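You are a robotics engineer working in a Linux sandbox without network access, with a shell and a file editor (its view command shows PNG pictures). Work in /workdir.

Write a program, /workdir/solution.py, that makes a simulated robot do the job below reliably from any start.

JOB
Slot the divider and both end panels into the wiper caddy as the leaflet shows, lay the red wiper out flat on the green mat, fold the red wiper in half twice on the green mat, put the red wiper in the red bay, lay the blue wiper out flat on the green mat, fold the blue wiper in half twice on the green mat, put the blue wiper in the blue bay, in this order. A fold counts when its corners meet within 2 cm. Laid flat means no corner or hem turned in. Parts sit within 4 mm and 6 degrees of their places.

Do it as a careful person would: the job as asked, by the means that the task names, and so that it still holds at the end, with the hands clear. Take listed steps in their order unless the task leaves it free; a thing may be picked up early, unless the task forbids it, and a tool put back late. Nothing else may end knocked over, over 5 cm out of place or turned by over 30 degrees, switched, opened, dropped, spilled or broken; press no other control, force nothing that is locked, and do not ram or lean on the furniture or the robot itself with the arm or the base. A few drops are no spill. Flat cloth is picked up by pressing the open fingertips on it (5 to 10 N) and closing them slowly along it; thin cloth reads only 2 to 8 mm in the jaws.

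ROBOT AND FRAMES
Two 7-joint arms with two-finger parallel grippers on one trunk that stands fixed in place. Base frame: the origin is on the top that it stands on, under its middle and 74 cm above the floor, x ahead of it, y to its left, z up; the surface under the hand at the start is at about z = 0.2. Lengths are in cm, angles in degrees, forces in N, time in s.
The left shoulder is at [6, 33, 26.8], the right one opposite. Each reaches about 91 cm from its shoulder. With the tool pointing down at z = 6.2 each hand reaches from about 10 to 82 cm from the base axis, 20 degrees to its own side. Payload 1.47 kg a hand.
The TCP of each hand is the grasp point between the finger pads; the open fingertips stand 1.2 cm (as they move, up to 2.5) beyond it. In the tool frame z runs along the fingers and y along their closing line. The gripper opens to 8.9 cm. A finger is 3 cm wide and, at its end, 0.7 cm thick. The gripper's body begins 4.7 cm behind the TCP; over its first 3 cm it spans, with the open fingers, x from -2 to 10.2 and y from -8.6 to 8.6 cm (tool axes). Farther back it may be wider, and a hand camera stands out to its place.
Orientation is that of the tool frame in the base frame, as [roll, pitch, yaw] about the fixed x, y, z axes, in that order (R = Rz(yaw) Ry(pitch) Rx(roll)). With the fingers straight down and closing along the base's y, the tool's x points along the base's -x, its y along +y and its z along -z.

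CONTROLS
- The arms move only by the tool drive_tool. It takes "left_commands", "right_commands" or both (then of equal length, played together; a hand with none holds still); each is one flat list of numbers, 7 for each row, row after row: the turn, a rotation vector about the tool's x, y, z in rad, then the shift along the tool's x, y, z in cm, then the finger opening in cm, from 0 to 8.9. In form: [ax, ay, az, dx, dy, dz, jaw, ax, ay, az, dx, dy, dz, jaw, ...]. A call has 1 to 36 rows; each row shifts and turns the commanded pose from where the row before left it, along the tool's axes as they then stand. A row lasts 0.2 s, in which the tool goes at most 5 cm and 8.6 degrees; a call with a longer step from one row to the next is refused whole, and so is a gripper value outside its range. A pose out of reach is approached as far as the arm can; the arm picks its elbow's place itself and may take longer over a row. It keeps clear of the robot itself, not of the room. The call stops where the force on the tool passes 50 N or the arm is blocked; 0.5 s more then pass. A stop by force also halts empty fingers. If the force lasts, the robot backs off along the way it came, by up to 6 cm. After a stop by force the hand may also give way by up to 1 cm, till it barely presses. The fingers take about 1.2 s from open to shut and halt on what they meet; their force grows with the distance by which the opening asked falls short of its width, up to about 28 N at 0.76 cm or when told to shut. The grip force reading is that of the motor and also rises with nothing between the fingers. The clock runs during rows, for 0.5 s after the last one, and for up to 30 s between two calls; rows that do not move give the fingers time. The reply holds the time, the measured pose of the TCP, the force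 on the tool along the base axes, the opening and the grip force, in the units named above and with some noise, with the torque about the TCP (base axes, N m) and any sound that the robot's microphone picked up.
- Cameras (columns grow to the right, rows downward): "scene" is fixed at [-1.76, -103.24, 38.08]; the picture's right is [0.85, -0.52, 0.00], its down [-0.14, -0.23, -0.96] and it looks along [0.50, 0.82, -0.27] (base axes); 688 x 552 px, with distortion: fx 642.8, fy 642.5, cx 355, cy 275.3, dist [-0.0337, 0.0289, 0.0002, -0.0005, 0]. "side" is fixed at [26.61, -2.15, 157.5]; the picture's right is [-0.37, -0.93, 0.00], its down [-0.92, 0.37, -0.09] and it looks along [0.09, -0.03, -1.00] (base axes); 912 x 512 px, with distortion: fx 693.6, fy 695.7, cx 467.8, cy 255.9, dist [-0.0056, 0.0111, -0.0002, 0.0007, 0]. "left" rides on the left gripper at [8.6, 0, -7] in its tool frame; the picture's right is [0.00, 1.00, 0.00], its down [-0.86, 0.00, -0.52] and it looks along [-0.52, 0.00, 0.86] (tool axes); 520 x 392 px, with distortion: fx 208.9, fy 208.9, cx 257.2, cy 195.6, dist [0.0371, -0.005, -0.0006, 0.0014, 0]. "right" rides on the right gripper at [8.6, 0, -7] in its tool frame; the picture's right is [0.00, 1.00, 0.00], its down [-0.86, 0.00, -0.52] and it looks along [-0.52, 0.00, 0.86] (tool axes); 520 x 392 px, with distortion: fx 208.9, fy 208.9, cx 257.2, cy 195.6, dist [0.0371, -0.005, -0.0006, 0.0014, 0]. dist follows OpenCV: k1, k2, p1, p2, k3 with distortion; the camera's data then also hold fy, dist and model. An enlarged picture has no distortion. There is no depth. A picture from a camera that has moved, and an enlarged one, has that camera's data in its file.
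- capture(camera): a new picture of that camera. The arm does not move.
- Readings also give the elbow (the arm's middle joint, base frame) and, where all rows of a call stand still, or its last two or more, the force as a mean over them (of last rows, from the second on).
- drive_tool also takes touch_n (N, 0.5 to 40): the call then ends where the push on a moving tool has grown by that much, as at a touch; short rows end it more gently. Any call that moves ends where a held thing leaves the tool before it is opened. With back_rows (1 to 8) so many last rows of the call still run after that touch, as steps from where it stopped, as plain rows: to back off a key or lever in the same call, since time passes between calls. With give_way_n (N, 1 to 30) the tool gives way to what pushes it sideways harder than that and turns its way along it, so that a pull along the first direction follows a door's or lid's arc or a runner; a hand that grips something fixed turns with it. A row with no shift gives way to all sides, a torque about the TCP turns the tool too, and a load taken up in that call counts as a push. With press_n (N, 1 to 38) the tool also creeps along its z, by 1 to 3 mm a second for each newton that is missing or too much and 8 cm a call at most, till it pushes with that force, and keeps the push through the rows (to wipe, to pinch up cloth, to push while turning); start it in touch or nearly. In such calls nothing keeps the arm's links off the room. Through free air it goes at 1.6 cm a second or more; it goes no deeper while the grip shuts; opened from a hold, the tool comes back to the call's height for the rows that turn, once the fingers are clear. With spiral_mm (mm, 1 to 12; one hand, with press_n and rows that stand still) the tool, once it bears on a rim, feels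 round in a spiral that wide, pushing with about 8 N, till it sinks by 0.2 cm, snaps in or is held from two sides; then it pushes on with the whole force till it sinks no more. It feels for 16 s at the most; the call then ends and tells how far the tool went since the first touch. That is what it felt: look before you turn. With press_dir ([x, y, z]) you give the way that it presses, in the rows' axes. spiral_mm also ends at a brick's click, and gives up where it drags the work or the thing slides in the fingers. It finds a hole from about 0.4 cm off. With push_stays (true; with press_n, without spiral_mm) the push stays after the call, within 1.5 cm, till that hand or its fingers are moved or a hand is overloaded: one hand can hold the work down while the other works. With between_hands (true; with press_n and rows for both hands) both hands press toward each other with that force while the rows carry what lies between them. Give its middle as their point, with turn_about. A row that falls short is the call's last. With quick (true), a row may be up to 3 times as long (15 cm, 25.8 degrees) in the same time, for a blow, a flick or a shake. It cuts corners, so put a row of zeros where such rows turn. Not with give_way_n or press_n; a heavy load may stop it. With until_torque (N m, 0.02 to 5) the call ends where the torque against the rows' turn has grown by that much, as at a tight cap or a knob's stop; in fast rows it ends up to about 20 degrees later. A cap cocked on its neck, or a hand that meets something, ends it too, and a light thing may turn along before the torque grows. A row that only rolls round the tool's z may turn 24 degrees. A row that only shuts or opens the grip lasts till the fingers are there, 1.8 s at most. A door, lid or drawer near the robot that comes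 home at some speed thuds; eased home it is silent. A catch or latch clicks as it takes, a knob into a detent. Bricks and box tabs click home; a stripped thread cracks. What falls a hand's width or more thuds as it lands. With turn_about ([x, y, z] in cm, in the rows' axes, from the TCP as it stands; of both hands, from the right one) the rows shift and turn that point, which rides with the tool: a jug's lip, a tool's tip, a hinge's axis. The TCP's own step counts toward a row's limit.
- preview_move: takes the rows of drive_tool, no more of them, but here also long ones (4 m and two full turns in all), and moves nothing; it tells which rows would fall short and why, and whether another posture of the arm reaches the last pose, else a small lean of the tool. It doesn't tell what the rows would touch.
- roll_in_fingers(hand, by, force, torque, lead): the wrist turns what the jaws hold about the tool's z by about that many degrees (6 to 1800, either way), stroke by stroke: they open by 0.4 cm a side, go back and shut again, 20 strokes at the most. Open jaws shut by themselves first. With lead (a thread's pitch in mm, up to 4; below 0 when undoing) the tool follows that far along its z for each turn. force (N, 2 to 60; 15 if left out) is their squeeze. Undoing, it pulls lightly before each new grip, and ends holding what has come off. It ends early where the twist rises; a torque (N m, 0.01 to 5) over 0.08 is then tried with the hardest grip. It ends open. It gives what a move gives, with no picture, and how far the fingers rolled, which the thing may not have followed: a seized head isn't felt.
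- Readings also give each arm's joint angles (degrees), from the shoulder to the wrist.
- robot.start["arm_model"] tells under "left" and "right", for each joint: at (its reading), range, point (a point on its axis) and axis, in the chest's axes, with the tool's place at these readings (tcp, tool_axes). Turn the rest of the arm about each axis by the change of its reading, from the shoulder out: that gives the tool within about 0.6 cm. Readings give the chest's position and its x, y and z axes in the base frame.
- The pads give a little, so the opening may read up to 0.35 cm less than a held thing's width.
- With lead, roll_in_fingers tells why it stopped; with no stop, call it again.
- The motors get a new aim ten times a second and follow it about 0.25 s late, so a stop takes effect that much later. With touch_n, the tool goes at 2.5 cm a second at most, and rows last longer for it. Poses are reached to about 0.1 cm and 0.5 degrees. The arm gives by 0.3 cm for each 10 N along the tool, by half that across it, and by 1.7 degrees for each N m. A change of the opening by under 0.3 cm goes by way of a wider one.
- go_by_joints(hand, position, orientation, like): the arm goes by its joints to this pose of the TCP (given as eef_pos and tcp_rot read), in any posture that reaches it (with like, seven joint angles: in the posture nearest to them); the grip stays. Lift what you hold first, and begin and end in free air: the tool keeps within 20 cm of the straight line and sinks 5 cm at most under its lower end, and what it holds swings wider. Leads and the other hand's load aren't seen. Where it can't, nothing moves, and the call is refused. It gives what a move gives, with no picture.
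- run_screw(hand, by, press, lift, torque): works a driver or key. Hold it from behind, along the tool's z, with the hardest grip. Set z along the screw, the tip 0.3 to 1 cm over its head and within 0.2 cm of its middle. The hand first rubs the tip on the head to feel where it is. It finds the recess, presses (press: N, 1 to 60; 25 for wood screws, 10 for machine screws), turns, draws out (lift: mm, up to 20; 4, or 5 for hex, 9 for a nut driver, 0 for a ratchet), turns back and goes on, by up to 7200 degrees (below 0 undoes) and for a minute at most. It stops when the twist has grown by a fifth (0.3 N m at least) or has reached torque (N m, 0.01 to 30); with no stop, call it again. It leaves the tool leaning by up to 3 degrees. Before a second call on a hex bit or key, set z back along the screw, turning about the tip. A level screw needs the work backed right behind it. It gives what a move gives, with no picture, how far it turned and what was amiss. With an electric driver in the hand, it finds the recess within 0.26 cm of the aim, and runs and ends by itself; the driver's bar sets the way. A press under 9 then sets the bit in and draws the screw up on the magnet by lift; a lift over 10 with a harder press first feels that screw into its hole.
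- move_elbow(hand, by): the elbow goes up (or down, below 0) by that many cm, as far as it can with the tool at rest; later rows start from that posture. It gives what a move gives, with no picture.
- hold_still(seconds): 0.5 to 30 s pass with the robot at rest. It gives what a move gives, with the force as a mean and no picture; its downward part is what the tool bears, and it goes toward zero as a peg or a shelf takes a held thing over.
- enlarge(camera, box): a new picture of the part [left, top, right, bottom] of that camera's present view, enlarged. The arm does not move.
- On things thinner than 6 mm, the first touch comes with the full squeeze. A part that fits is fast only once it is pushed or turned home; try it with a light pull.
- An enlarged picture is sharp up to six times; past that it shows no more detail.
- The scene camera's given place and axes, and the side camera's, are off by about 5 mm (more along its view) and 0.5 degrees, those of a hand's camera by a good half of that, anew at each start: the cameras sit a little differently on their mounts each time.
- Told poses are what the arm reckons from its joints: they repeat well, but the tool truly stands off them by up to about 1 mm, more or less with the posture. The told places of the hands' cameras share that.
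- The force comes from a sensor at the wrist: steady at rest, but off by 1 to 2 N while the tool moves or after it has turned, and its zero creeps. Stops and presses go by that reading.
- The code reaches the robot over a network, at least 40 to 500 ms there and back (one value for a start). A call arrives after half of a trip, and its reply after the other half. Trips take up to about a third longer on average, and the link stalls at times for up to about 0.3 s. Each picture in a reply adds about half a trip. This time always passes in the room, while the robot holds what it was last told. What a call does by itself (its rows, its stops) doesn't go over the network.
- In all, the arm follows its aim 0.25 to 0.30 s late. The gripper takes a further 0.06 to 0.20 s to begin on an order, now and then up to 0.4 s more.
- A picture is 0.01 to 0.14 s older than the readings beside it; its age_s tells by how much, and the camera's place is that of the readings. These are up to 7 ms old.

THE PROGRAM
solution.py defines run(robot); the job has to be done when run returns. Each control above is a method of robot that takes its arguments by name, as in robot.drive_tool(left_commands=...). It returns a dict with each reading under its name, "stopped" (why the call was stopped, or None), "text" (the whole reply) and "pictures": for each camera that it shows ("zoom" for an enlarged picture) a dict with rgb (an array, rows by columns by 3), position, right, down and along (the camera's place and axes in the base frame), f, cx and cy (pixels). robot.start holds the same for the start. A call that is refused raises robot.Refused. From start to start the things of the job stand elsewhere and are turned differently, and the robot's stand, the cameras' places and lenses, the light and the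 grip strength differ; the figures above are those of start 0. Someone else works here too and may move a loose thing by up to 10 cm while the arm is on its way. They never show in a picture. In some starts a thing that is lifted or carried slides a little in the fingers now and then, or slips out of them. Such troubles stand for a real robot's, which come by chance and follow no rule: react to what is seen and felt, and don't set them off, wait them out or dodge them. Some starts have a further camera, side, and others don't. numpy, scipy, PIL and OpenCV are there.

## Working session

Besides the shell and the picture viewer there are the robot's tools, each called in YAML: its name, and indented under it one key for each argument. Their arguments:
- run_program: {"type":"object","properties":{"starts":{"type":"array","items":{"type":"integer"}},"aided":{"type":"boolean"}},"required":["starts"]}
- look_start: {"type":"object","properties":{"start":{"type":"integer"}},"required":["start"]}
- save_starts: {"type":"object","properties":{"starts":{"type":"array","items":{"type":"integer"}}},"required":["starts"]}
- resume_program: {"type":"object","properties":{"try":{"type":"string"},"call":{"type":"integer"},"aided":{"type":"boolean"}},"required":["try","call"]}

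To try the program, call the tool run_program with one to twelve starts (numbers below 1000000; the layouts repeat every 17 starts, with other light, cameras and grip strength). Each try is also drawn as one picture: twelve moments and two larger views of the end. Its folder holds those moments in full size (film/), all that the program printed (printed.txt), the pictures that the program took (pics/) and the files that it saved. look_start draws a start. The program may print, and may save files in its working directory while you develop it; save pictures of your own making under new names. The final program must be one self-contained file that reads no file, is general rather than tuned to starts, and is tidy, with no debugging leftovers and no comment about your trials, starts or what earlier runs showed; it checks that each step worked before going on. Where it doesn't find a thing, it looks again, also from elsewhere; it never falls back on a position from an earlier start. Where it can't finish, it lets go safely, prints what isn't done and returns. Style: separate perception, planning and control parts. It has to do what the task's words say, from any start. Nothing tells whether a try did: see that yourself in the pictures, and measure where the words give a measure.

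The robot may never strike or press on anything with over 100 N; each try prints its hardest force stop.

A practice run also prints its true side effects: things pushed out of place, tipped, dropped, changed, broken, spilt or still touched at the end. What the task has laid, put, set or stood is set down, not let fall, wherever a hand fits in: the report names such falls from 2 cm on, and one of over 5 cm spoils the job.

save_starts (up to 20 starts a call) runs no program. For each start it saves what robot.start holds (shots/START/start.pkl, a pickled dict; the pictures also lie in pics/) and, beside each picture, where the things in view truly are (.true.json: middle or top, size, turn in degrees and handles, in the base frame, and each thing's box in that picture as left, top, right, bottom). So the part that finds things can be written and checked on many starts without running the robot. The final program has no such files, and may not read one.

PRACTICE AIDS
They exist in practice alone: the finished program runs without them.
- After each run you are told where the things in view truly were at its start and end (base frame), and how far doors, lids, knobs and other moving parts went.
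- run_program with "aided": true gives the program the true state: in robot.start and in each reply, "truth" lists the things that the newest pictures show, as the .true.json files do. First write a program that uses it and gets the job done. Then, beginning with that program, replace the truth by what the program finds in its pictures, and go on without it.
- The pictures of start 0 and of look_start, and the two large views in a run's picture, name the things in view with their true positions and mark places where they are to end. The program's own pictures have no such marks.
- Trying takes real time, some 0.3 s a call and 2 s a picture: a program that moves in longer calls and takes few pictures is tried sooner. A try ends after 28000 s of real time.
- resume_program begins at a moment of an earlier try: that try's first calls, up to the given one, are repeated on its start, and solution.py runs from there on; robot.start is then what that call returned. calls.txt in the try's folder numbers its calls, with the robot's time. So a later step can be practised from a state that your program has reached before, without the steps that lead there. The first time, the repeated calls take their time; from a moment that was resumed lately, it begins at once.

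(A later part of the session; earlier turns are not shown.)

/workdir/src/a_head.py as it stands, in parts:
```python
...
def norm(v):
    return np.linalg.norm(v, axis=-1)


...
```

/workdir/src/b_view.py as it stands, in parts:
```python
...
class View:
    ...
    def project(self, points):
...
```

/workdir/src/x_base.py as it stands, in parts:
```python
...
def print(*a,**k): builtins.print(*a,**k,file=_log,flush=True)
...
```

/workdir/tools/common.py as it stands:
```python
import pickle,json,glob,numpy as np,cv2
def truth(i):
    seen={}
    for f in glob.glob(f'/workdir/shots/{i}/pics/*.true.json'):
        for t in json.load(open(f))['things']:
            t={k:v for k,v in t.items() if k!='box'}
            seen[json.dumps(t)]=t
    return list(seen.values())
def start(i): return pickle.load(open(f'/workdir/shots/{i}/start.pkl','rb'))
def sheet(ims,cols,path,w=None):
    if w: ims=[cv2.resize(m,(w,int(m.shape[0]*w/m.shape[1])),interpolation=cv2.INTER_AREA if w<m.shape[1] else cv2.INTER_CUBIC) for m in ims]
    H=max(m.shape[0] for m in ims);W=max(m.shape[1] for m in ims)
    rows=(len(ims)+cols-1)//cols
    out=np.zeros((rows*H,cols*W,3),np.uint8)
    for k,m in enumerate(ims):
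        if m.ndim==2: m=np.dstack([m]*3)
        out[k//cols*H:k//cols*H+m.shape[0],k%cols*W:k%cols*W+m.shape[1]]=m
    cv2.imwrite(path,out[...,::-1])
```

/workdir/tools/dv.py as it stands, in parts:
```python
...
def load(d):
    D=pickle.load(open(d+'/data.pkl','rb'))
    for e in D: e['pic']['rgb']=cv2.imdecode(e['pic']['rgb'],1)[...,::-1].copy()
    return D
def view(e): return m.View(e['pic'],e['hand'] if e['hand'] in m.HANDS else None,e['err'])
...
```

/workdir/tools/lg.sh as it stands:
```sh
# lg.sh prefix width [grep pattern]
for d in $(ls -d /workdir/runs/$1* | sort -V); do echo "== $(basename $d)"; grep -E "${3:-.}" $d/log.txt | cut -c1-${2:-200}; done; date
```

run_program:
  starts: [1,4,6,8,9,14,3,10,11,13,15,7]
  aided: true

```text
start 1: the program ran to its end; ended at 209 s after 141 calls; force stops 0; side effects: none; picture: runs/026_start1/film.png
truly, at the start (base frame, cm): caddy end panel middle [24.4, 17.2, 4.5], turned -65.0 degrees; caddy divider middle [33.5, 17.5, 2.7], turned -90.0 degrees; caddy end panel middle [39.8, 21.9, 4.5], turned -101.0 degrees; red wiper middle [26.6, 66.8, 1.5], its own corners [[33.6, 58.0, 0.1], [30.1, 69.7, 0.1], [23.1, 75.2, 0.1], [26.1, 56.8, 0.1]], 31% lying open; green mat top [47.2, 16.0, 0.2], turned 90.0 degrees; red bay top [32.6, -6.0, 0.6], turned 90.0 degrees; blue wiper middle [57.4, 59.4, 1.3], its own corners [[60.5, 51.7, 0.1], [59.1, 59.2, 0.1], [51.5, 72.2, 0.1], [64.9, 64.2, 0.3]], 29% lying open; blue bay top [50.4, -6.0, 0.6], turned 90.0 degrees; wiper caddy middle [41.5, -6.0, 3.0], turned -90.0 degrees; wiper caddy leaflet middle [61.2, 27.1, 13.5], turned -86.0 degrees; red hose plug middle [32.2, -23.6, 0.8], turned 0.0 degrees; red hose plug middle [24.2, -23.6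, 0.8], turned 0.0 degrees; blue hose plug middle [36.2, -29.1, 0.8], turned 0.0 degrees
truly, at the end (base frame, cm): caddy end panel middle [24.4, 17.2, 4.5], turned -65.0 degrees; caddy divider middle [33.5, 17.5, 2.7], turned -90.0 degrees; caddy end panel middle [39.8, 21.9, 4.5], turned -101.0 degrees; red wiper middle [26.6, 66.8, 1.5], its own corners [[33.6, 58.0, 0.1], [30.1, 69.7, 0.1], [23.1, 75.2, 0.1], [26.1, 56.8, 0.1]], 31% lying open; green mat top [47.2, 16.0, 0.2], turned 90.0 degrees; red bay top [32.6, -6.0, 0.6], turned 90.0 degrees; blue wiper middle [57.4, 59.4, 1.3], its own corners [[60.5, 51.7, 0.1], [59.1, 59.2, 0.1], [51.5, 72.2, 0.1], [64.9, 64.2, 0.3]], 29% lying open; blue bay top [50.4, -6.0, 0.6], turned 90.0 degrees; wiper caddy middle [41.5, -6.0, 3.0], turned -90.0 degrees; red hose plug middle [32.2, -23.6, 0.8], turned 0.0 degrees; blue hose plug middle [36.2, -29.1, 0.8], turned 0.0 degrees; red hose plug middle [24.2, -23.6, 0.8], turned 0.0 degrees; blue hose plug middle [28.2, -29.1, 0.8], turned 0.0 degrees; yellow hose plug middle [40.2, -35.6, 0.8], turned 0.0 degrees

start 4: the program ran to its end; ended at 220 s after 151 calls; force stops 0; side effects: none; picture: runs/026_start4/film.png
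truly, at the start (base frame, cm): caddy end panel middle [33.7, 2.2, 4.5], turned -95.0 degrees; caddy divider middle [26.9, -6.1, 2.7], turned -80.0 degrees; caddy end panel middle [41.9, -5.1, 4.5], turned -85.0 degrees; red wiper middle [25.4, 42.4, 2.4], its own corners [[29.9, 32.9, 0.1], [28.5, 42.2, 0.1], [25.5, 51.0, 0.1], [27.3, 38.0, 2.9]], 16% lying open; green mat top [42.3, -9.0, 0.2], turned 90.0 degrees; red bay top [27.6, -31.0, 0.6], turned 90.0 degrees; blue wiper middle [49.2, 39.0, 1.7], its own corners [[57.4, 37.2, 0.1], [50.4, 41.9, 0.1], [40.3, 47.1, 0.1], [49.8, 33.3, 3.4]], 21% lying open; blue bay top [45.4, -31.0, 0.6], turned 90.0 degrees; wiper caddy leaflet middle [56.9, 1.8, 13.5], turned -94.0 degrees; wiper caddy middle [36.5, -31.0, 3.0], turned -90.0 degrees
truly, at the end (base frame, cm): caddy end panel middle [33.7, 2.2, 4.5], turned -94.0 degrees; caddy divider middle [26.9, -6.1, 2.7], turned -80.0 degrees; caddy end panel middle [41.9, -5.1, 4.5], turned -85.0 degrees; red wiper middle [25.4, 42.4, 2.4], its own corners [[29.9, 32.9, 0.1], [28.5, 42.2, 0.1], [25.5, 51.0, 0.1], [27.3, 38.0, 2.9]], 16% lying open; green mat top [42.3, -9.0, 0.2], turned 90.0 degrees; red bay top [27.6, -31.0, 0.6], turned 90.0 degrees; blue wiper middle [49.2, 39.0, 1.7], its own corners [[57.4, 37.2, 0.1], [50.4, 41.9, 0.1], [40.3, 47.1, 0.1], [49.8, 33.3, 3.4]], 21% lying open; blue bay top [45.4, -31.0, 0.6], turned 90.0 degrees; wiper caddy middle [36.5, -31.0, 3.0], turned -90.0 degrees; red hose plug middle [27.2, -48.6, 0.8], turned 0.0 degrees; blue hose plug middle [31.2, -54.1, 0.8], turned 0.0 degrees; red hose plug middle [19.2, -48.6, 0.8], turned 0.0 degrees; blue hose plug middle [23.2, -54.1, 0.8], turned 0.0 degrees; yellow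 hose plug middle [35.2, -60.6, 0.8], turned 0.0 degrees

start 6: the program ran to its end; ended at 306 s after 218 calls; force stops 0; side effects: none; picture: runs/026_start6/film.png
truly, at the start (base frame, cm): caddy end panel middle [9.3, 13.3, 4.4], turned 1.0 degrees; caddy divider middle [26.6, 11.4, 2.7], turned -62.0 degrees; caddy end panel middle [39.5, 19.4, 4.5], turned -97.0 degrees; red wiper middle [19.0, 59.4, 1.9], its own corners [[20.7, 49.0, 0.1], [24.4, 58.6, 0.1], [22.7, 67.1, 0.5], [15.8, 51.3, 0.4]], 21% lying open; green mat top [42.3, 11.0, 0.2], turned 90.0 degrees; red bay top [27.6, -11.0, 0.6], turned 90.0 degrees; blue wiper middle [46.6, 60.1, 1.7], its own corners [[51.1, 51.1, 0.1], [48.9, 59.4, 0.1], [42.0, 73.2, 0.1], [52.5, 61.0, 0.1]], 24% lying open; blue bay top [45.4, -11.0, 0.6], turned 90.0 degrees; wiper caddy leaflet middle [57.0, 21.9, 13.5], turned -87.0 degrees; wiper caddy middle [36.5, -11.0, 3.0], turned -90.0 degrees
truly, at the end (base frame, cm): caddy end panel middle [9.0, 13.4, 4.4], turned 1.0 degrees; caddy divider middle [38.4, 5.2, 1.0], turned -29.0 degrees; caddy end panel middle [39.5, 19.4, 4.5], turned -97.0 degrees; red wiper middle [19.0, 59.4, 1.9], its own corners [[20.7, 49.0, 0.1], [24.4, 58.6, 0.1], [22.7, 67.1, 0.5], [15.8, 51.3, 0.4]], 21% lying open; green mat top [42.3, 11.0, 0.2], turned 90.0 degrees; red bay top [27.6, -11.0, 0.6], turned 90.0 degrees; blue wiper middle [46.6, 60.1, 1.7], its own corners [[51.1, 51.1, 0.1], [48.9, 59.4, 0.1], [42.0, 73.2, 0.1], [52.5, 61.0, 0.1]], 24% lying open; blue bay top [45.4, -11.0, 0.6], turned 90.0 degrees; wiper caddy middle [36.5, -11.0, 3.0], turned -90.0 degrees; red hose plug middle [27.2, -28.6, 0.8], turned 0.0 degrees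; blue hose plug middle [31.2, -34.1, 0.8], turned 0.0 degrees; red hose plug middle [19.2, -28.6, 0.8], turned 0.0 degrees; blue hose plug middle [23.2, -34.1, 0.8], turned 0.0 degrees; yellow hose plug middle [35.2, -40.6, 0.8], turned 0.0 degrees

start 8: the program ran to its end; ended at 105 s after 72 calls; force stops 0; side effects: none; picture: runs/026_start8/film.png
truly, at the start (base frame, cm): caddy end panel middle [21.2, -15.0, 4.5], turned -45.0 degrees; caddy divider middle [33.1, -12.2, 2.7], turned -91.0 degrees; caddy end panel middle [44.5, -19.1, 4.5], turned 36.0 degrees; red wiper middle [27.4, 30.5, 2.1], its own corners [[31.1, 19.9, 0.1], [30.4, 31.7, 0.1], [27.9, 40.6, 0.1], [29.9, 25.3, 3.2]], 17% lying open; green mat top [47.3, -14.0, 0.2], turned 90.0 degrees; red bay top [32.6, -36.0, 0.6], turned 90.0 degrees; blue wiper middle [46.1, 36.5, 1.5], its own corners [[53.8, 29.2, 0.1], [49.5, 35.9, 0.1], [39.8, 46.4, 0.1], [49.5, 45.0, 0.1]], 28% lying open; blue bay top [50.4, -36.0, 0.6], turned 90.0 degrees; wiper caddy leaflet middle [63.4, -3.0, 13.5], turned -90.0 degrees; wiper caddy middle [41.5, -36.0, 3.0], turned -90.0 degrees
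truly, at the end (base frame, cm): caddy end panel middle [21.2, -15.0, 4.5], turned -45.0 degrees; caddy divider middle [41.5, -36.0, 3.1], turned -90.0 degrees; caddy end panel middle [53.8, -37.0, 3.9], turned -82.0 degrees; red wiper middle [27.4, 30.5, 2.1], its own corners [[31.1, 19.9, 0.1], [30.4, 31.7, 0.1], [27.9, 40.6, 0.1], [29.9, 25.3, 3.2]], 17% lying open; green mat top [47.3, -14.0, 0.2], turned 90.0 degrees; red bay top [32.6, -36.0, 0.6], turned 90.0 degrees; blue wiper middle [46.1, 36.5, 1.5], its own corners [[53.8, 29.2, 0.1], [49.5, 35.9, 0.1], [39.8, 46.4, 0.1], [49.5, 45.0, 0.1]], 28% lying open; blue bay top [50.4, -36.0, 0.6], turned 90.0 degrees; wiper caddy middle [41.5, -36.0, 3.0], turned -90.0 degrees; wiper caddy leaflet middle [63.4, -3.0, 13.5], turned -90.0 degrees; red hose plug middle [32.2, -53.6, 0.8], turned 0.0 degrees; blue hose plug middle [36.2, -59.1, 0.8], turned 0.0 degrees

start 9: the program ran to its end; ended at 235 s after 128 calls; force stops 0; side effects: none; picture: runs/026_start9/film.png
truly, at the start (base frame, cm): caddy end panel middle [17.9, -23.1, 4.5], turned -80.0 degrees; caddy divider middle [26.9, -29.4, 2.7], turned 110.0 degrees; caddy end panel middle [40.8, -19.0, 4.5], turned 63.0 degrees; red wiper middle [24.9, 21.8, 2.3], its own corners [[30.1, 11.8, 0.1], [27.6, 23.7, 0.1], [23.3, 30.2, 0.1], [25.2, 15.1, 0.7]], 18% lying open; green mat top [42.3, -29.0, 0.2], turned 90.0 degrees; red bay top [27.6, -51.0, 0.6], turned 90.0 degrees; blue wiper middle [50.1, 14.7, 1.7], its own corners [[58.5, 10.4, 0.1], [52.7, 15.8, 0.1], [41.5, 24.7, 0.1], [47.6, 6.4, 0.1]], 29% lying open; blue bay top [45.4, -51.0, 0.6], turned 90.0 degrees; wiper caddy leaflet middle [58.4, -18.0, 13.5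], turned -90.0 degrees; wiper caddy middle [36.5, -51.0, 3.0], turned -90.0 degrees; red hose plug middle [27.2, -68.6, 0.8], turned 0.0 degrees; blue hose plug middle [31.2, -74.1, 0.8], turned 0.0 degrees
truly, at the end (base frame, cm): caddy end panel middle [18.7, -51.0, 4.9], turned 90.0 degrees; caddy divider middle [36.5, -51.0, 3.1], turned 90.0 degrees; caddy end panel middle [54.3, -51.0, 4.9], turned -90.0 degrees; red wiper middle [24.9, 21.8, 2.3], its own corners [[30.1, 11.8, 0.1], [27.6, 23.7, 0.1], [23.3, 30.2, 0.1], [25.2, 15.1, 0.7]], 18% lying open; green mat top [42.3, -29.0, 0.2], turned 90.0 degrees; red bay top [27.6, -51.0, 0.6], turned 90.0 degrees; blue wiper middle [50.1, 14.7, 1.7], its own corners [[58.5, 10.4, 0.1], [52.7, 15.8, 0.1], [41.5, 24.7, 0.1], [47.6, 6.4, 0.1]], 29% lying open; blue bay top [45.4, -51.0, 0.6], turned 90.0 degrees; wiper caddy middle [36.5, -51.0, 3.0], turned -90.0 degrees; red hose plug middle [27.2, -68.6, 0.8], turned 0.0 degrees; red hose plug middle [19.2, -68.6, 0.8], turned 0.0 degrees; blue hose plug middle [23.2, -74.1, 0.8], turned 0.0 degrees; blue hose plug middle [31.2, -74.1, 0.8], turned 0.0 degrees

start 14: the program ran to its end; ended at 214 s after 134 calls; force stops 0; side effects: none; picture: runs/026_start14/film.png
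truly, at the start (base frame, cm): caddy end panel middle [20.4, -16.2, 4.4], turned 27.0 degrees; caddy divider middle [34.5, -25.3, 2.7], turned 81.0 degrees; caddy end panel middle [48.0, -15.7, 4.5], turned -100.0 degrees; red wiper middle [25.6, 23.3, 1.8], its own corners [[32.1, 13.6, 0.1], [29.0, 25.7, 0.1], [23.1, 33.1, 0.1], [23.0, 14.1, 1.4]], 23% lying open; green mat top [47.3, -24.0, 0.2], turned 90.0 degrees; red bay top [32.6, -46.0, 0.6], turned 90.0 degrees; blue wiper middle [56.1, 22.1, 1.6], its own corners [[63.5, 14.5, 0.2], [58.9, 21.6, 0.1], [49.2, 33.8, 0.1], [56.0, 18.0, 2.8]], 25% lying open; blue bay top [50.4, -46.0, 0.6], turned 90.0 degrees; wiper caddy middle [41.5, -46.0, 3.0], turned -90.0 degrees; wiper caddy leaflet middle [63.5, -12.3, 13.5], turned -91.0 degrees
truly, at the end (base frame, cm): caddy end panel middle [23.8, -45.9, 4.9], turned -90.0 degrees; caddy divider middle [41.6, -46.0, 3.1], turned 90.0 degrees; caddy end panel middle [59.4, -45.9, 4.9], turned -90.0 degrees; red wiper middle [25.6, 23.3, 1.8], its own corners [[32.1, 13.6, 0.1], [29.0, 25.7, 0.1], [23.1, 33.1, 0.1], [23.0, 14.1, 1.4]], 23% lying open; green mat top [47.3, -24.0, 0.2], turned 90.0 degrees; red bay top [32.6, -46.0, 0.6], turned 90.0 degrees; blue wiper middle [56.1, 22.1, 1.6], its own corners [[63.5, 14.5, 0.2], [58.9, 21.6, 0.1], [49.2, 33.8, 0.1], [56.0, 18.0, 2.8]], 25% lying open; blue bay top [50.4, -46.0, 0.6], turned 90.0 degrees; wiper caddy middle [41.5, -46.0, 3.0], turned -90.0 degrees; red hose plug middle [32.2, -63.6, 0.8], turned 0.0 degrees; red hose plug middle [24.2, -63.6, 0.8], turned 0.0 degrees

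start 3: the program ran to its end; ended at 205 s after 134 calls; force stops 0; side effects: none; picture: runs/026_start3/film.png
truly, at the start (base frame, cm): caddy end panel middle [14.8, -17.3, 4.3], turned -69.0 degrees; caddy divider middle [32.6, -12.7, 2.7], turned -108.0 degrees; caddy end panel middle [46.4, -9.1, 4.5], turned -79.0 degrees; red wiper middle [24.8, 32.2, 1.8], its own corners [[31.3, 23.4, 0.1], [29.3, 35.7, 0.1], [24.4, 39.7, 0.5], [21.5, 26.3, 0.1]], 22% lying open; green mat top [47.3, -14.0, 0.2], turned 90.0 degrees; red bay top [32.6, -36.0, 0.6], turned 90.0 degrees; blue wiper middle [49.8, 26.6, 2.3], its own corners [[55.6, 20.0, 0.1], [50.6, 27.8, 0.1], [39.9, 36.8, 0.4], [52.4, 22.9, 4.0]], 19% lying open; blue bay top [50.4, -36.0, 0.6], turned 90.0 degrees; wiper caddy leaflet middle [63.1, -2.0, 13.5], turned -89.0 degrees; wiper caddy middle [41.5, -36.0, 3.0], turned -90.0 degrees
truly, at the end (base frame, cm): caddy end panel middle [23.6, -36.1, 4.9], turned -90.0 degrees; caddy divider middle [41.5, -36.0, 3.1], turned -90.0 degrees; caddy end panel middle [59.3, -35.9, 4.9], turned -90.0 degrees; red wiper middle [24.8, 32.2, 1.8], its own corners [[31.3, 23.4, 0.1], [29.3, 35.7, 0.1], [24.4, 39.7, 0.5], [21.5, 26.3, 0.1]], 22% lying open; green mat top [47.3, -14.0, 0.2], turned 90.0 degrees; red bay top [32.6, -36.0, 0.6], turned 90.0 degrees; blue wiper middle [49.8, 26.6, 2.3], its own corners [[55.6, 20.0, 0.1], [50.6, 27.8, 0.1], [39.9, 36.8, 0.4], [52.4, 22.9, 4.0]], 19% lying open; blue bay top [50.4, -36.0, 0.6], turned 90.0 degrees; red hose plug middle [32.2, -53.6, 0.8], turned 0.0 degrees; red hose plug middle [24.2, -53.6, 0.8], turned 0.0 degrees; wiper caddy middle [41.5, -36.0, 3.0], turned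 -90.0 degrees; blue hose plug middle [28.2, -59.1, 0.8], turned 0.0 degrees; blue hose plug middle [36.2, -59.1, 0.8], turned 0.0 degrees; yellow hose plug middle [40.2, -65.6, 0.8], turned 0.0 degrees

start 10: the program ran to its end; ended at 205 s after 128 calls; force stops 0; side effects: none; picture: runs/026_start10/film.png
truly, at the start (base frame, cm): caddy end panel middle [26.8, -19.4, 4.5], turned -109.0 degrees; caddy divider middle [36.5, -18.0, 2.7], turned 92.0 degrees; caddy end panel middle [45.8, -22.2, 4.5], turned 66.0 degrees; red wiper middle [24.8, 23.6, 1.9], its own corners [[32.4, 15.6, 0.1], [27.7, 26.2, 0.1], [20.4, 32.9, 0.1], [26.6, 17.5, 0.2]], 21% lying open; green mat top [47.3, -24.0, 0.2], turned 90.0 degrees; red bay top [32.6, -46.0, 0.6], turned 90.0 degrees; blue wiper middle [51.5, 23.1, 1.4], its own corners [[58.7, 16.3, 0.1], [54.4, 22.8, 0.1], [45.7, 35.2, 0.1], [47.5, 17.0, 0.7]], 29% lying open; blue bay top [50.4, -46.0, 0.6], turned 90.0 degrees; wiper caddy leaflet middle [63.4, -13.0, 13.5], turned -90.0 degrees; wiper caddy middle [41.5, -46.0, 3.0], turned -90.0 degrees
truly, at the end (base frame, cm): caddy end panel middle [23.7, -46.0, 4.9], turned -90.0 degrees; caddy divider middle [41.5, -46.1, 3.1], turned 90.0 degrees; caddy end panel middle [59.3, -46.1, 4.9], turned 90.0 degrees; red wiper middle [24.8, 23.6, 1.9], its own corners [[32.4, 15.6, 0.1], [27.7, 26.2, 0.1], [20.4, 32.9, 0.1], [26.6, 17.5, 0.2]], 21% lying open; green mat top [47.3, -24.0, 0.2], turned 90.0 degrees; red bay top [32.6, -46.0, 0.6], turned 90.0 degrees; blue wiper middle [51.5, 23.1, 1.4], its own corners [[58.7, 16.3, 0.1], [54.4, 22.8, 0.1], [45.7, 35.2, 0.1], [47.5, 17.0, 0.7]], 29% lying open; blue bay top [50.4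, -46.0, 0.6], turned 90.0 degrees; wiper caddy middle [41.5, -46.0, 3.0], turned -90.0 degrees; red hose plug middle [32.2, -63.6, 0.8], turned 0.0 degrees; red hose plug middle [24.2, -63.6, 0.8], turned 0.0 degrees; blue hose plug middle [28.2, -69.1, 0.8], turned 0.0 degrees; blue hose plug middle [36.2, -69.1, 0.8], turned 0.0 degrees

start 11: the program ran to its end; ended at 129 s after 82 calls; force stops 0; side effects: none; picture: runs/026_start11/film.png
truly, at the start (base frame, cm): caddy end panel middle [20.3, -15.9, 4.4], turned 120.0 degrees; caddy divider middle [32.2, -20.9, 2.7], turned -77.0 degrees; caddy end panel middle [40.6, -15.9, 4.5], turned 100.0 degrees; red wiper middle [23.0, 23.9, 1.7], its own corners [[29.7, 15.2, 0.1], [29.2, 25.6, 0.1], [21.9, 32.5, 0.1], [24.1, 16.0, 0.1]], 24% lying open; green mat top [47.3, -24.0, 0.2], turned 90.0 degrees; red bay top [32.6, -46.0, 0.6], turned 90.0 degrees; blue wiper middle [54.8, 27.0, 1.7], its own corners [[63.1, 22.2, 0.1], [55.3, 26.7, 0.1], [46.2, 36.8, 0.1], [56.9, 24.2, 4.2]], 21% lying open; blue bay top [50.4, -46.0, 0.6], turned 90.0 degrees; wiper caddy leaflet middle [63.1, -12.5, 13.5], turned -91.0 degrees; wiper caddy middle [41.5, -46.0, 3.0], turned -90.0 degrees
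truly, at the end (base frame, cm): caddy end panel middle [23.7, -45.9, 4.9], turned 90.0 degrees; caddy divider middle [41.6, -45.9, 3.1], turned -90.0 degrees; caddy end panel middle [59.3, -46.0, 4.9], turned 90.0 degrees; red wiper middle [23.0, 23.9, 1.7], its own corners [[29.7, 15.2, 0.1], [29.2, 25.6, 0.1], [21.9, 32.5, 0.1], [24.1, 16.0, 0.1]], 24% lying open; green mat top [47.3, -24.0, 0.2], turned 90.0 degrees; red bay top [32.6, -46.0, 0.6], turned 90.0 degrees; blue wiper middle [54.8, 27.0, 1.7], its own corners [[63.1, 22.2, 0.1], [55.3, 26.7, 0.1], [46.2, 36.8, 0.1], [56.9, 24.2, 4.2]], 21% lying open; blue bay top [50.4, -46.0, 0.6], turned 90.0 degrees; wiper caddy middle [41.5, -46.0, 3.0], turned -90.0 degrees; red hose plug middle [32.2, -63.6, 0.8], turned 0.0 degrees; red hose plug middle [24.2, -63.6, 0.8], turned 0.0 degrees; blue hose plug middle [28.2, -69.1, 0.8], turned 0.0 degrees; blue hose plug middle [36.2, -69.1, 0.8], turned 0.0 degrees

start 13: the program ran to its end; ended at 194 s after 119 calls; force stops 0; side effects: none; picture: runs/026_start13/film.png
truly, at the start (base frame, cm): caddy end panel middle [15.7, -15.3, 4.3], turned -69.0 degrees; caddy divider middle [30.0, -14.8, 2.7], turned -59.0 degrees; caddy end panel middle [43.6, -18.2, 4.5], turned -58.0 degrees; red wiper middle [23.5, 27.7, 1.9], its own corners [[31.8, 20.2, 0.1], [28.6, 28.7, 0.1], [21.9, 35.6, 0.2], [25.2, 19.2, 0.4]], 21% lying open; green mat top [47.3, -19.0, 0.2], turned 90.0 degrees; red bay top [32.6, -41.0, 0.6], turned 90.0 degrees; blue wiper middle [51.0, 30.5, 1.6], its own corners [[53.9, 23.8, 0.1], [52.4, 30.8, 0.1], [49.4, 43.8, 0.1], [48.9, 27.7, 5.7]], 22% lying open; blue bay top [50.4, -41.0, 0.6], turned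 90.0 degrees; wiper caddy middle [41.5, -41.0, 3.0], turned -90.0 degrees; wiper caddy leaflet middle [62.8, -8.8, 13.5], turned -89.0 degrees; red hose plug middle [32.2, -58.6, 0.8], turned 0.0 degrees
truly, at the end (base frame, cm): caddy end panel middle [23.7, -41.0, 4.9], turned -90.0 degrees; caddy divider middle [41.6, -41.1, 3.1], turned -90.0 degrees; caddy end panel middle [59.4, -41.0, 4.9], turned -90.0 degrees; red wiper middle [23.5, 27.7, 1.9], its own corners [[31.8, 20.2, 0.1], [28.6, 28.7, 0.1], [21.9, 35.6, 0.2], [25.2, 19.2, 0.4]], 21% lying open; green mat top [47.3, -19.0, 0.2], turned 90.0 degrees; red bay top [32.6, -41.0, 0.6], turned 90.0 degrees; blue wiper middle [51.0, 30.5, 1.6], its own corners [[53.9, 23.8, 0.1], [52.4, 30.8, 0.1], [49.4, 43.8, 0.1], [48.9, 27.7, 5.7]], 22% lying open; blue bay top [50.4, -41.0, 0.6], turned 90.0 degrees; red hose plug middle [32.2, -58.6, 0.8], turned 0.0 degrees; red hose plug middle [24.2, -58.6, 0.8], turned 0.0 degrees; wiper caddy middle [41.5, -41.0, 3.0], turned -90.0 degrees; blue hose plug middle [28.2, -64.1, 0.8], turned 0.0 degrees; blue hose plug middle [36.2, -64.1, 0.8], turned 0.0 degrees; yellow hose plug middle [40.2, -70.6, 0.8], turned 0.0 degrees

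start 15: the program ran to its end; ended at 186 s after 115 calls; force stops 0; side effects: none; picture: runs/026_start15/film.png
truly, at the start (base frame, cm): caddy end panel middle [21.7, -16.8, 4.5], turned -168.0 degrees; caddy divider middle [24.9, -3.0, 2.7], turned 51.0 degrees; caddy end panel middle [42.9, -10.2, 4.5], turned 36.0 degrees; red wiper middle [30.6, 40.6, 2.0], its own corners [[35.1, 30.8, 0.1], [32.9, 40.9, 0.1], [32.0, 49.7, 0.1], [28.4, 32.5, 0.6]], 20% lying open; green mat top [47.3, -9.0, 0.2], turned 90.0 degrees; red bay top [32.6, -31.0, 0.6], turned 90.0 degrees; blue wiper middle [50.4, 33.9, 1.8], its own corners [[58.5, 27.3, 0.1], [52.8, 33.8, 0.1], [40.0, 42.8, 0.1], [56.3, 40.3, 0.6]], 28% lying open; blue bay top [50.4, -31.0, 0.6], turned 90.0 degrees; wiper caddy leaflet middle [63.0, 3.0, 13.5], turned -90.0 degrees; wiper caddy middle [41.5, -31.0, 3.0], turned -90.0 degrees
truly, at the end (base frame, cm): caddy end panel middle [23.7, -31.0, 4.9], turned -90.0 degrees; caddy divider middle [41.5, -31.0, 3.1], turned 90.0 degrees; caddy end panel middle [59.2, -31.1, 4.9], turned -90.0 degrees; red wiper middle [30.6, 40.6, 2.0], its own corners [[35.1, 30.8, 0.1], [32.9, 40.9, 0.1], [32.0, 49.7, 0.1], [28.4, 32.5, 0.6]], 20% lying open; green mat top [47.3, -9.0, 0.2], turned 90.0 degrees; red bay top [32.6, -31.0, 0.6], turned 90.0 degrees; blue wiper middle [50.4, 33.9, 1.8], its own corners [[58.5, 27.3, 0.1], [52.8, 33.8, 0.1], [40.0, 42.8, 0.1], [56.3, 40.3, 0.6]], 28% lying open; blue bay top [50.4, -31.0, 0.6], turned 90.0 degrees; red hose plug middle [32.2, -48.6, 0.8], turned 0.0 degrees; red hose plug middle [24.2, -48.6, 0.8], turned 0.0 degrees; wiper caddy middle [41.5, -31.0, 3.0], turned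 -90.0 degrees; blue hose plug middle [28.2, -54.1, 0.8], turned 0.0 degrees; blue hose plug middle [36.2, -54.1, 0.8], turned 0.0 degrees; yellow hose plug middle [40.2, -60.6, 0.8], turned 0.0 degrees

start 7: the program ran to its end; ended at 222 s after 151 calls; force stops 0; side effects: none; picture: runs/026_start7/film.png
truly, at the start (base frame, cm): caddy end panel middle [21.6, -24.5, 4.5], turned -87.0 degrees; caddy divider middle [27.4, -26.2, 2.7], turned -86.0 degrees; caddy end panel middle [38.3, -22.3, 4.5], turned -103.0 degrees; red wiper middle [19.4, 16.5, 1.8], its own corners [[25.9, 7.4, 0.1], [23.4, 17.1, 0.2], [16.8, 25.7, 0.1], [17.6, 7.4, 0.9]], 25% lying open; green mat top [42.3, -29.0, 0.2], turned 90.0 degrees; red bay top [27.6, -51.0, 0.6], turned 90.0 degrees; blue wiper middle [47.9, 16.2, 1.6], its own corners [[55.1, 9.0, 0.1], [49.9, 16.0, 0.1], [42.8, 28.9, 0.1], [40.2, 9.3, 0.1]], 30% lying open; blue bay top [45.4, -51.0, 0.6], turned 90.0 degrees; wiper caddy leaflet middle [58.4, -18.0, 13.5], turned -90.0 degrees; wiper caddy middle [36.5, -51.0, 3.0], turned -90.0 degrees; red hose plug middle [27.2, -68.6, 0.8], turned 0.0 degrees; blue hose plug middle [31.2, -74.1, 0.8], turned 0.0 degrees
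truly, at the end (base frame, cm): caddy end panel middle [21.6, -24.5, 4.5], turned -87.0 degrees; caddy divider middle [27.4, -26.2, 2.7], turned -86.0 degrees; caddy end panel middle [38.3, -22.3, 4.5], turned -103.0 degrees; red wiper middle [19.4, 16.5, 1.8], its own corners [[25.9, 7.4, 0.1], [23.4, 17.1, 0.2], [16.8, 25.7, 0.1], [17.6, 7.4, 0.9]], 25% lying open; green mat top [42.3, -29.0, 0.2], turned 90.0 degrees; red bay top [27.6, -51.0, 0.6], turned 90.0 degrees; blue wiper middle [47.9, 16.2, 1.6], its own corners [[55.1, 9.0, 0.1], [49.9, 16.0, 0.1], [42.8, 28.9, 0.1], [40.2, 9.3, 0.1]], 30% lying open; blue bay top [45.4, -51.0, 0.6], turned 90.0 degrees; wiper caddy middle [36.5, -51.0, 3.0], turned -90.0 degrees; red hose plug middle [27.2, -68.6, 0.8], turned 0.0 degrees; wiper caddy leaflet middle [58.4, -18.0, 13.5], turned -90.0 degrees; red hose plug middle [19.2, -68.6, 0.8], turned 0.0 degrees; blue hose plug middle [31.2, -74.1, 0.8], turned 0.0 degrees; blue hose plug middle [23.2, -74.1, 0.8], turned 0.0 degrees; yellow hose plug middle [35.2, -80.6, 0.8], turned 0.0 degrees
```

```bash
cd /workdir; for s in 1 4 7 6; do sh tools/lg.sh 026_start$s 170 | awk -v s=$s '/^==/{on=($2=="026_start" s)} on' | grep -v 'File\|^    \w\|\^\^\|survey\|UTC\|let_go\|> insert\|TROUBLE in insert\|look_over' | sed 's/; the commanded pose is now the measured one//; s/stopped in //' | head -14; done 2>&1 | cut -c1-170
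```

```text
== 026_start1
  50.9   plan_insertion right (180, 0, 0.0) pick [33.3, 17.6, 3.8, -90.0] place [41.5, -5.9, 4.2, -90.0]
  57.1   inspect #8 right 0.61 err [-0.09, -0.11] 0.1 yaw -90
  70.0   is_seated #9 False score 0.12 off [0.05, -0.31] 1.2 caddy [41.48, -5.95] 0.0 TRUE ([41.5, -6.0, 3.0], -90.0) ([33.5, 17.5, 2.7], -90.0, 0)
  80.0   plan_insertion right (180, 0, 0.0) pick [33.4, 17.6, 3.8, -90.0] place [41.5, -6.0, 4.2, -90.0]
  85.0   inspect #12 right 0.60 err [-0.07, -0.12] 0.1 yaw -90
  98.0   is_seated #13 False score 0.11 off [-0.22, -0.22] -0.2 caddy [41.53, -5.94] 0.1 TRUE ([41.5, -6.0, 3.0], -90.0) ([33.5, 17.5, 2.7], -90.0, 0)
 107.8   plan_insertion right (180, 0, 0.0) pick [33.4, 17.6, 3.8, -90.0] place [41.5, -5.9, 4.2, -89.9]
 112.7   inspect #16 right 0.61 err [-0.07, -0.13] -0.0 yaw -90
 125.6   is_seated #17 False score 0.11 off [0.26, -0.46] 2.8 caddy [41.51, -5.93] 0.0 TRUE ([41.5, -6.0, 3.0], -90.0) ([33.5, 17.5, 2.7], -90.0, 0)
 135.4   plan_insertion right (180, 0, 0.0) pick [33.4, 17.7, 3.8, -89.6] place [41.5, -5.9, 4.2, -90.0]
 140.1   inspect #20 right 0.61 err [-0.09, -0.1] 0.2 yaw -90
 153.2   is_seated #21 False score 0.12 off [0.25, -0.57] 0.0 caddy [41.49, -5.91] 0.1 TRUE ([41.5, -6.0, 3.0], -90.0) ([33.5, 17.5, 2.7], -90.0, 0)
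 163.1   plan_insertion right (180, 0, 0.0) pick [33.4, 17.7, 3.8, -90.0] place [41.5, -5.9, 4.2, -89.9]
== 026_start4
  46.3   plan_insertion right (0, 0, 0.0) pick [26.7, -6.2, 3.8, -80.2] place [36.4, -31.0, 4.2, -90.1]
  51.1   inspect #8 right 0.60 err [0.02, -0.13] -0.0 yaw -80
  66.1   is_seated #9 False score 0.11 off [0.22, -0.49] 0.2 caddy [36.39, -30.99] -0.1 TRUE ([36.5, -31.0, 3.0], -90.0) ([26.9, -6.1, 2.7], -80.0, 0)
  82.4   plan_insertion right (0, 0, 0.0) pick [26.7, -6.2, 3.8, -80.3] place [36.4, -31.0, 4.2, -90.1]
  86.6   inspect #12 right 0.66 err [0.02, -0.15] 0.2 yaw -80
  96.3   is_seated #13 False score 0.11 off [-0.22, -0.37] -0.2 caddy [36.4, -31.02] -0.1 TRUE ([36.5, -31.0, 3.0], -90.0) ([26.9, -6.1, 2.7], -80.0, 0)
 113.0   plan_insertion right (0, 0, 0.0) pick [26.7, -6.1, 3.8, -80.4] place [36.4, -31.0, 4.2, -90.1]
 117.2   inspect #16 right 0.67 err [0.0, -0.15] 0.2 yaw -80
 127.0   is_seated #17 False score 0.11 off [0.01, 0.23] 1.4 caddy [36.41, -31.0] -0.1 TRUE ([36.5, -31.0, 3.0], -90.0) ([26.9, -6.1, 2.7], -80.0, 0)
 143.6   plan_insertion right (0, 0, 0.0) pick [26.7, -6.2, 3.8, -80.3] place [36.4, -31.0, 4.2, -90.1]
 147.8   inspect #20 right 0.65 err [0.0, -0.14] 0.3 yaw -80
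 157.4   is_seated #21 False score 0.11 off [0.0, 0.22] 1.5 caddy [36.4, -31.03] -0.1 TRUE ([36.5, -31.0, 3.0], -90.0) ([26.9, -6.1, 2.7], -80.0, 0)
 174.8   plan_insertion right (180, 0, 0.0) pick [26.7, -6.2, 3.8, -80.4] place [36.4, -31.0, 4.2, -90.1]
== 026_start7
  47.7   plan_insertion right (0, 0, 0.0) pick [27.1, -26.3, 3.8, -266.1] place [36.5, -51.0, 4.2, -270.0]
  51.7   inspect #8 right 0.67 err [0.01, -0.12] -0.2 yaw -266
  62.0   is_seated #9 False score 0.10 off [-0.22, 0.07] 0.0 caddy [36.44, -51.0] -0.0 TRUE ([36.5, -51.0, 3.0], -90.0) ([27.4, -26.2, 2.7], -86.0, 0)
  80.5   plan_insertion right (0, 0, 0.0) pick [27.1, -26.2, 3.8, -265.5] place [36.4, -51.0, 4.2, -270.0]
  84.6   inspect #12 right 0.67 err [0.02, -0.11] -0.1 yaw -265
  93.9   is_seated #13 False score 0.11 off [-0.09, -0.31] -1.5 caddy [36.44, -51.01] -0.0 TRUE ([36.5, -51.0, 3.0], -90.0) ([27.4, -26.2, 2.7], -86.0, 0)
 112.2   plan_insertion right (0, 0, 0.0) pick [27.1, -26.2, 3.8, -265.6] place [36.4, -51.0, 4.2, -270.0]
 116.2   inspect #16 right 0.67 err [0.01, -0.12] -0.0 yaw -266
 126.1   is_seated #17 False score 0.11 off [-0.2, -0.11] -0.3 caddy [36.44, -51.01] -0.0 TRUE ([36.5, -51.0, 3.0], -90.0) ([27.4, -26.2, 2.7], -86.0, 0)
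 144.5   plan_insertion right (0, 0, 0.0) pick [27.1, -26.3, 3.8, -266.0] place [36.4, -51.0, 4.2, -270.0]
 148.6   inspect #20 right 0.68 err [0.02, -0.08] -0.2 yaw -266
 157.9   is_seated #21 False score 0.11 off [-0.05, -0.15] -1.4 caddy [36.44, -51.0] -0.0 TRUE ([36.5, -51.0, 3.0], -90.0) ([27.4, -26.2, 2.7], -86.0, 0)
 176.2   plan_insertion right (0, 0, 0.0) pick [27.1, -26.2, 3.8, -266.5] place [36.4, -51.0, 4.2, -270.0]
== 026_start6
  44.5   plan_insertion right (0, 0, 0.0) pick [26.5, 11.4, 3.8, -61.9] place [36.5, -10.9, 4.2, -90.0]
  50.0   inspect #8 right 0.60 err [-0.07, -0.06] 0.5 yaw -62
  62.8       ! heard: thud | row 13 (right hand): the held thing left the tool
  72.0   is_seated #9 False score 0.11 off [-0.15, -0.22] 0.0 caddy [36.48, -10.94] 0.1 TRUE ([36.5, -11.0, 3.0], -90.0) ([26.7, 9.3, 2.7], -49.0, 0)
  80.5   plan_insertion right (0, 0, 0.0) pick [26.6, 9.3, 3.8, -48.5] place [36.5, -10.9, 4.2, -89.9]
  85.1   inspect #12 right 0.57 err [-0.07, -0.09] 0.2 yaw -48
  96.8       ! row 9 (right hand): the held thing left the tool
 105.5   is_seated #13 False score 0.11 off [-0.17, -0.15] 0.0 caddy [36.47, -10.96] 0.0 TRUE ([36.5, -11.0, 3.0], -90.0) ([26.6, 9.3, 2.7], -49.0, 0)
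 113.8   plan_insertion right (0, 0, 0.0) pick [26.5, 9.4, 3.8, -48.7] place [36.5, -11.0, 4.2, -90.0]
 113.8       preview: right hand would fall short: row 3, 4 (row 3: the arm would meet the other arm; short by 2.7 cm and 8.0 degrees; another
 118.8   inspect #16 right 0.56 err [0.01, -0.04] 0.5 yaw -49
 132.6     in hand [-0.24, -0.27, 1.1] yaw -0.0 tilt 0 [6.8, 11.8] open 0.21 24.5
 134.5     landed True 4.75
```

```bash
cd /workdir; sh tools/lg.sh 026 190 'in hand|landed|is_seated #|left the tool|thud' | sed 's/; the commanded pose is now the measured one//; s/stopped in //; s/  */ /g; s/caddy \[.*TRUE ([^)]*)//' | grep -v 'False score -\?0.[01]' | grep -v 'TROUBLE' | cut -c1-125
```

```text
== 026_start1
== 026_start3
 43.9 in hand [-0.26, 0.02, 1.1] yaw -0.2 tilt 0 [6.8, 11.9] open 0.2 24.3
 48.2 landed True -0.03
 54.0 is_seated #9 True score 0.60 off [-0.05, -0.0] 0.5  ([41.5, -36.0, 3.1], -90.0, 0)
 74.1 in hand [0.22, 0.09, 2.3] yaw -0.2 tilt 0 [6.7, 15.3] open 0.2 24.5
 77.3 landed True 2.39
 81.4 in hand [0.05, -0.05, 2.4] yaw -0.4 tilt 16 [3.9, 17.1] open 0.2 25.1
 84.6 landed True 2.11
 119.9 in hand [0.17, 0.01, 2.4] yaw -0.3 tilt 0 [6.7, 15.2] open 0.2 24.8
 124.2 landed True 0.03
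 129.6 is_seated #18 True score 0.59 off [0.0, 0.07] 0.2  ([59.3, -35.9, 4.9], -90.0, 0)
 150.7 in hand [-0.21, 0.06, 2.4] yaw -0.2 tilt 0 [6.6, 15.2] open 0.2 24.4
 153.5 landed True 3.14
 157.3 in hand [-0.24, -0.01, 2.2] yaw -0.1 tilt 16 [4.2, 17.3] open 0.2 24.4
 160.7 landed True 2.02
 194.8 in hand [-0.21, -0.08, 2.4] yaw -0.2 tilt 0 [6.7, 15.2] open 0.2 24.8
 199.0 landed True 0.11
 204.5 is_seated #27 True score 0.61 off [-0.12, -0.07] -0.2  ([23.6, -36.1, 4.9], -90.0, 0)
== 026_start4
== 026_start6
 62.8 ! heard: thud | row 13 (right hand): the held thing left the tool
 96.8 ! row 9 (right hand): the held thing left the tool
 132.6 in hand [-0.24, -0.27, 1.1] yaw -0.0 tilt 0 [6.8, 11.8] open 0.21 24.5
 134.5 landed True 4.75
 134.5 ! row 14 (right hand): the held thing left the tool
== 026_start7
== 026_start8
 59.1 in hand [0.03, -0.05, 1.0] yaw -0.9 tilt 0 [6.8, 11.9] open 0.2 24.8
 63.4 landed True -0.04
 69.9 is_seated #10 True score 0.63 off [-0.05, -0.04] -0.4  ([41.5, -36.0, 3.1], -91.0, 0)
 89.7 in hand [0.16, -0.05, 2.2] yaw 0.1 tilt 0 [6.8, 15.4] open 0.2 24.9
 93.0 landed True 2.27
 93.0 ! row 10 (right hand): the held thing left the tool
== 026_start9
 83.0 in hand [0.0, -0.04, 1.1] yaw 0.0 tilt 0 [6.8, 11.8] open 0.19 22.4
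 87.8 landed True -0.01
 95.5 is_seated #12 True score 0.58 off [-0.03, -0.04] -0.4  ([36.5, -51.0, 3.1], 90.0, 0)
 119.4 in hand [0.05, 0.06, 2.4] yaw 0.1 tilt 1 [6.6, 15.2] open 0.19 22.5
 124.2 landed True 0.11
 131.5 is_seated #15 True score 0.57 off [-0.03, -0.0] -0.2  ([54.3, -51.0, 4.9], -90.0, 0)
 161.5 in hand [0.7, 0.08, 2.1] yaw 0.2 tilt 0 [6.9, 15.4] open 0.19 22.6
 165.2 landed True 2.08
 175.1 in hand [0.28, -0.03, 1.78] yaw -0.2 tilt 18 [4.4, 17.8] open 0.19 22.6
 178.9 landed True 1.99
 222.8 in hand [-0.02, -0.06, 2.3] yaw 0.3 tilt 0 [6.8, 15.3] open 0.19 22.5
 227.4 landed True 0.03
 234.5 is_seated #24 True score 0.61 off [-0.02, 0.04] 0.0  ([18.7, -51.0, 4.9], 90.0, 0)
== 026_start10
 60.4 in hand [-0.12, 0.04, 1.3] yaw 0.0 tilt 0 [6.6, 11.6] open 0.2 24.4
 64.8 landed True 0.23
 71.4 is_seated #10 True score 0.63 off [-0.07, -0.07] 0.4  ([41.5, -46.1, 3.1], 90.0, 0)
 91.8 in hand [0.02, -0.04, 2.2] yaw 0.1 tilt 0 [6.8, 15.3] open 0.2 24.8
 96.3 landed True 0.03
 103.2 is_seated #13 True score 0.59 off [-0.07, -0.07] -0.4  ([59.3, -46.1, 4.9], 90.0, 0)
 118.3 ! heard: thud | row 14 (right hand): the held thing left the tool
 154.8 ! row 8 (right hand): the held thing left the tool
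 194.0 in hand [0.11, -0.07, 2.3] yaw 0.1 tilt 0 [6.7, 15.3] open 0.2 24.9
 198.4 landed True 0.0
 205.0 is_seated #24 True score 0.61 off [-0.03, -0.0] 0.7  ([23.7, -46.0, 4.9], -90.0, 0)
== 026_start11
 59.3 in hand [-0.01, 0.05, 1.1] yaw -0.0 tilt 0 [6.8, 11.8] open 0.21 24.0
 63.6 landed True -0.03
 70.1 is_seated #10 True score 0.63 off [-0.0, 0.15] 0.2  ([41.6, -45.9, 3.1], -90.0, 0)
 91.2 in hand [-0.0, 0.05, 2.3] yaw -0.0 tilt 0 [6.8, 15.3] open 0.21 24.9
 95.5 landed True -0.03
 100.9 is_seated #13 True score 0.59 off [-0.07, -0.0] 0.0  ([59.3, -46.0, 4.9], 90.0, 0)
 118.0 in hand [-0.08, 0.15, 2.3] yaw -0.0 tilt 1 [6.7, 15.3] open 0.21 24.8
 122.2 landed True 0.21
 128.5 is_seated #16 True score 0.63 off [-0.02, 0.11] 0.5  ([23.7, -45.9, 4.9], 90.0, 0)
== 026_start13
 73.0 in hand [-0.17, -0.14, 1.2] yaw -0.2 tilt 0 [6.7, 11.7] open 0.2 24.5
 77.4 landed True 0.02
 83.8 is_seated #12 True score 0.63 off [0.0, -0.11] 0.0  ([41.6, -41.1, 3.1], -90.0, 0)
 104.7 in hand [0.05, 0.08, 2.3] yaw -0.2 tilt 0 [6.7, 15.3] open 0.2 24.7
 109.1 landed True 0.0
 115.5 is_seated #15 True score 0.60 off [0.0, 0.04] -0.2  ([59.4, -41.0, 4.9], -90.0, 0)
 137.5 in hand [0.05, 0.03, 2.4] yaw -0.2 tilt 0 [6.6, 15.2] open 0.2 24.6
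 139.4 landed True 4.96
 143.3 in hand [-0.03, -0.11, 2.4] yaw -0.4 tilt 3 [5.7, 15.2] open 0.2 24.5
 147.8 landed True -0.1
 182.6 in hand [0.1, -0.04, 2.4] yaw -0.0 tilt 0 [6.6, 15.2] open 0.2 24.3
 186.9 landed True 0.12
 193.3 is_seated #24 True score 0.61 off [0.02, 0.0] -0.2  ([23.7, -41.0, 4.9], -90.0, 0)
== 026_start14
 59.4 in hand [-0.06, -0.14, 1.1] yaw 0.3 tilt 0 [6.8, 11.8] open 0.2 24.3
 63.8 landed True 0.04
 70.4 is_seated #10 True score 0.58 off [-0.03, 0.0] -1.0  ([41.6, -46.0, 3.1], 90.0, 0)
 92.5 in hand [-0.03, 0.15, 2.4] yaw 0.3 tilt 1 [6.5, 15.2] open 0.2 24.6
 96.7 landed True 0.2
 102.3 is_seated #13 True score 0.59 off [0.04, 0.04] -0.1  ([59.4, -45.9, 4.9], -90.0, 0)
 117.3 ! row 8 (right hand): the held thing left the tool
 156.8 in hand [-0.22, 0.07, 2.2] yaw 0.3 tilt 1 [6.6, 15.6] open 0.2 24.4
 159.6 landed True 3.29
 165.2 in hand [-0.18, 0.09, 2.3] yaw 0.5 tilt 13 [4.4, 16.7] open 0.2 24.2
 168.6 landed True 1.82
 206.5 in hand [0.09, 0.12, 8.4] yaw 0.3 tilt 0 [0.6, 9.1] open 0.0 19.7
 206.5 ! row 1 (right hand): the held thing left the tool
 213.8 is_seated #26 True score 0.61 off [0.12, 0.11] 0.0  ([23.8, -45.9, 4.9], -90.0, 0)
== 026_start15
 61.5 in hand [-0.0, 0.0, 1.1] yaw -0.1 tilt 0 [6.8, 11.8] open 0.18 17.9
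 66.0 landed True -0.03
 73.1 is_seated #10 True score 0.61 off [-0.05, -0.04] 0.2  ([41.5, -31.0, 3.1], 90.0, 0)
 87.7 ! row 8 (right hand): the held thing left the tool
 134.1 in hand [0.11, 0.02, 2.1] yaw -0.1 tilt 0 [6.9, 15.4] open 0.18 18.0
 138.6 landed True -0.21
 138.6 ! row 1 (right hand): the held thing left the tool
 144.4 is_seated #17 True score 0.58 off [-0.12, -0.11] -0.2  ([59.2, -31.1, 4.9], -90.0, 0)
 174.9 in hand [0.08, -0.02, 2.3] yaw -0.1 tilt 0 [6.7, 15.3] open 0.18 17.9
 179.4 landed True -0.13
 185.3 is_seated #22 True score 0.61 off [0.02, 0.05] -0.2  ([23.7, -31.0, 4.9], -90.0, 0)
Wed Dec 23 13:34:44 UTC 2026
```

```bash
cd /workdir; python - <<'E'
import sys; sys.path[:0]=['tools']
from dv import *
ims=[]
def crop(e,P,half,out=470):
    v=view(e); c=v.project(np.array(P,float)); d=np.linalg.norm(v.eye-P); r=half*v.focal[0]/d
    M=np.array([[out/2/r,0,out/2-c[0]*out/2/r],[0,out/2/r,out/2-c[1]*out/2/r]])
    im=cv2.warpAffine(e['pic']['rgb'],M,(out,out),flags=cv2.INTER_CUBIC); im=np.clip((im.astype(float)-im.mean())*2+128,0,255).astype(np.uint8)
    for dx,dy in [(-1,0),(0,0),(1,0),(0,-1),(0,1)]:
        q=M@np.append(v.project(np.array(P)+[dx,dy,0]),1); cv2.circle(im,(int(q[0]),int(q[1])),2,(255,255,0),-1)
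    return im
D=load('runs/026_start11')
for e in D: print(e['n'],e['tag'],e['hand'],np.round(view(e).eye,1),e['pic']['f'])
E0=[e for e in D if e['tag']=='survey'][1:4]
for e in E0[:1]+E0[2:]:
    for P in ([41.5,-46+9,5.7],[41.5,-46-9,5.7]): ims.append(crop(e,P,3))
for e in [e for e in D if e['tag']=='insert' and e['pic']['f']<250][:2]:
    for P in ([e['at']['right'][0],-46+9,5.7],[e['at']['right'][0],-46-9,5.7]): ims.append(crop(e,P,3))
sheet(ims,4,'v/a.png',470)
E
```

```text
1 survey right [ 33.9 -30.   44. ] 208.9
2 survey right [ 41.5 -46.   27. ] 326.8
3 survey right [ 41.6 -45.8  36. ] 326.8
4 survey right [ 41.6 -45.9  27. ] 326.8
5 survey left [ 38.2 -38.6  32. ] 326.8
6 look_over_mat left [ 32.5 -18.9  39.7] 208.9
7 look_over_mat left [ 32.4 -14.   39.7] 208.9
8 inspect right [ 31.6 -18.1  23.8] 326.8
9 insert right [ 41.5 -37.5  17.1] 208.9
10 is_seated right [ 41.4 -46.   32.7] 326.8
11 inspect right [ 40.8 -18.5  27.4] 326.8
12 insert right [ 59.4 -54.2  20. ] 208.9
13 is_seated right [ 54.2 -45.7  32.7] 326.8
14 inspect right [ 21.7 -17.8  27.6] 326.8
15 insert right [ 23.8 -54.2  20.1] 208.9
16 is_seated right [ 29.1 -45.4  32.7] 326.8
```

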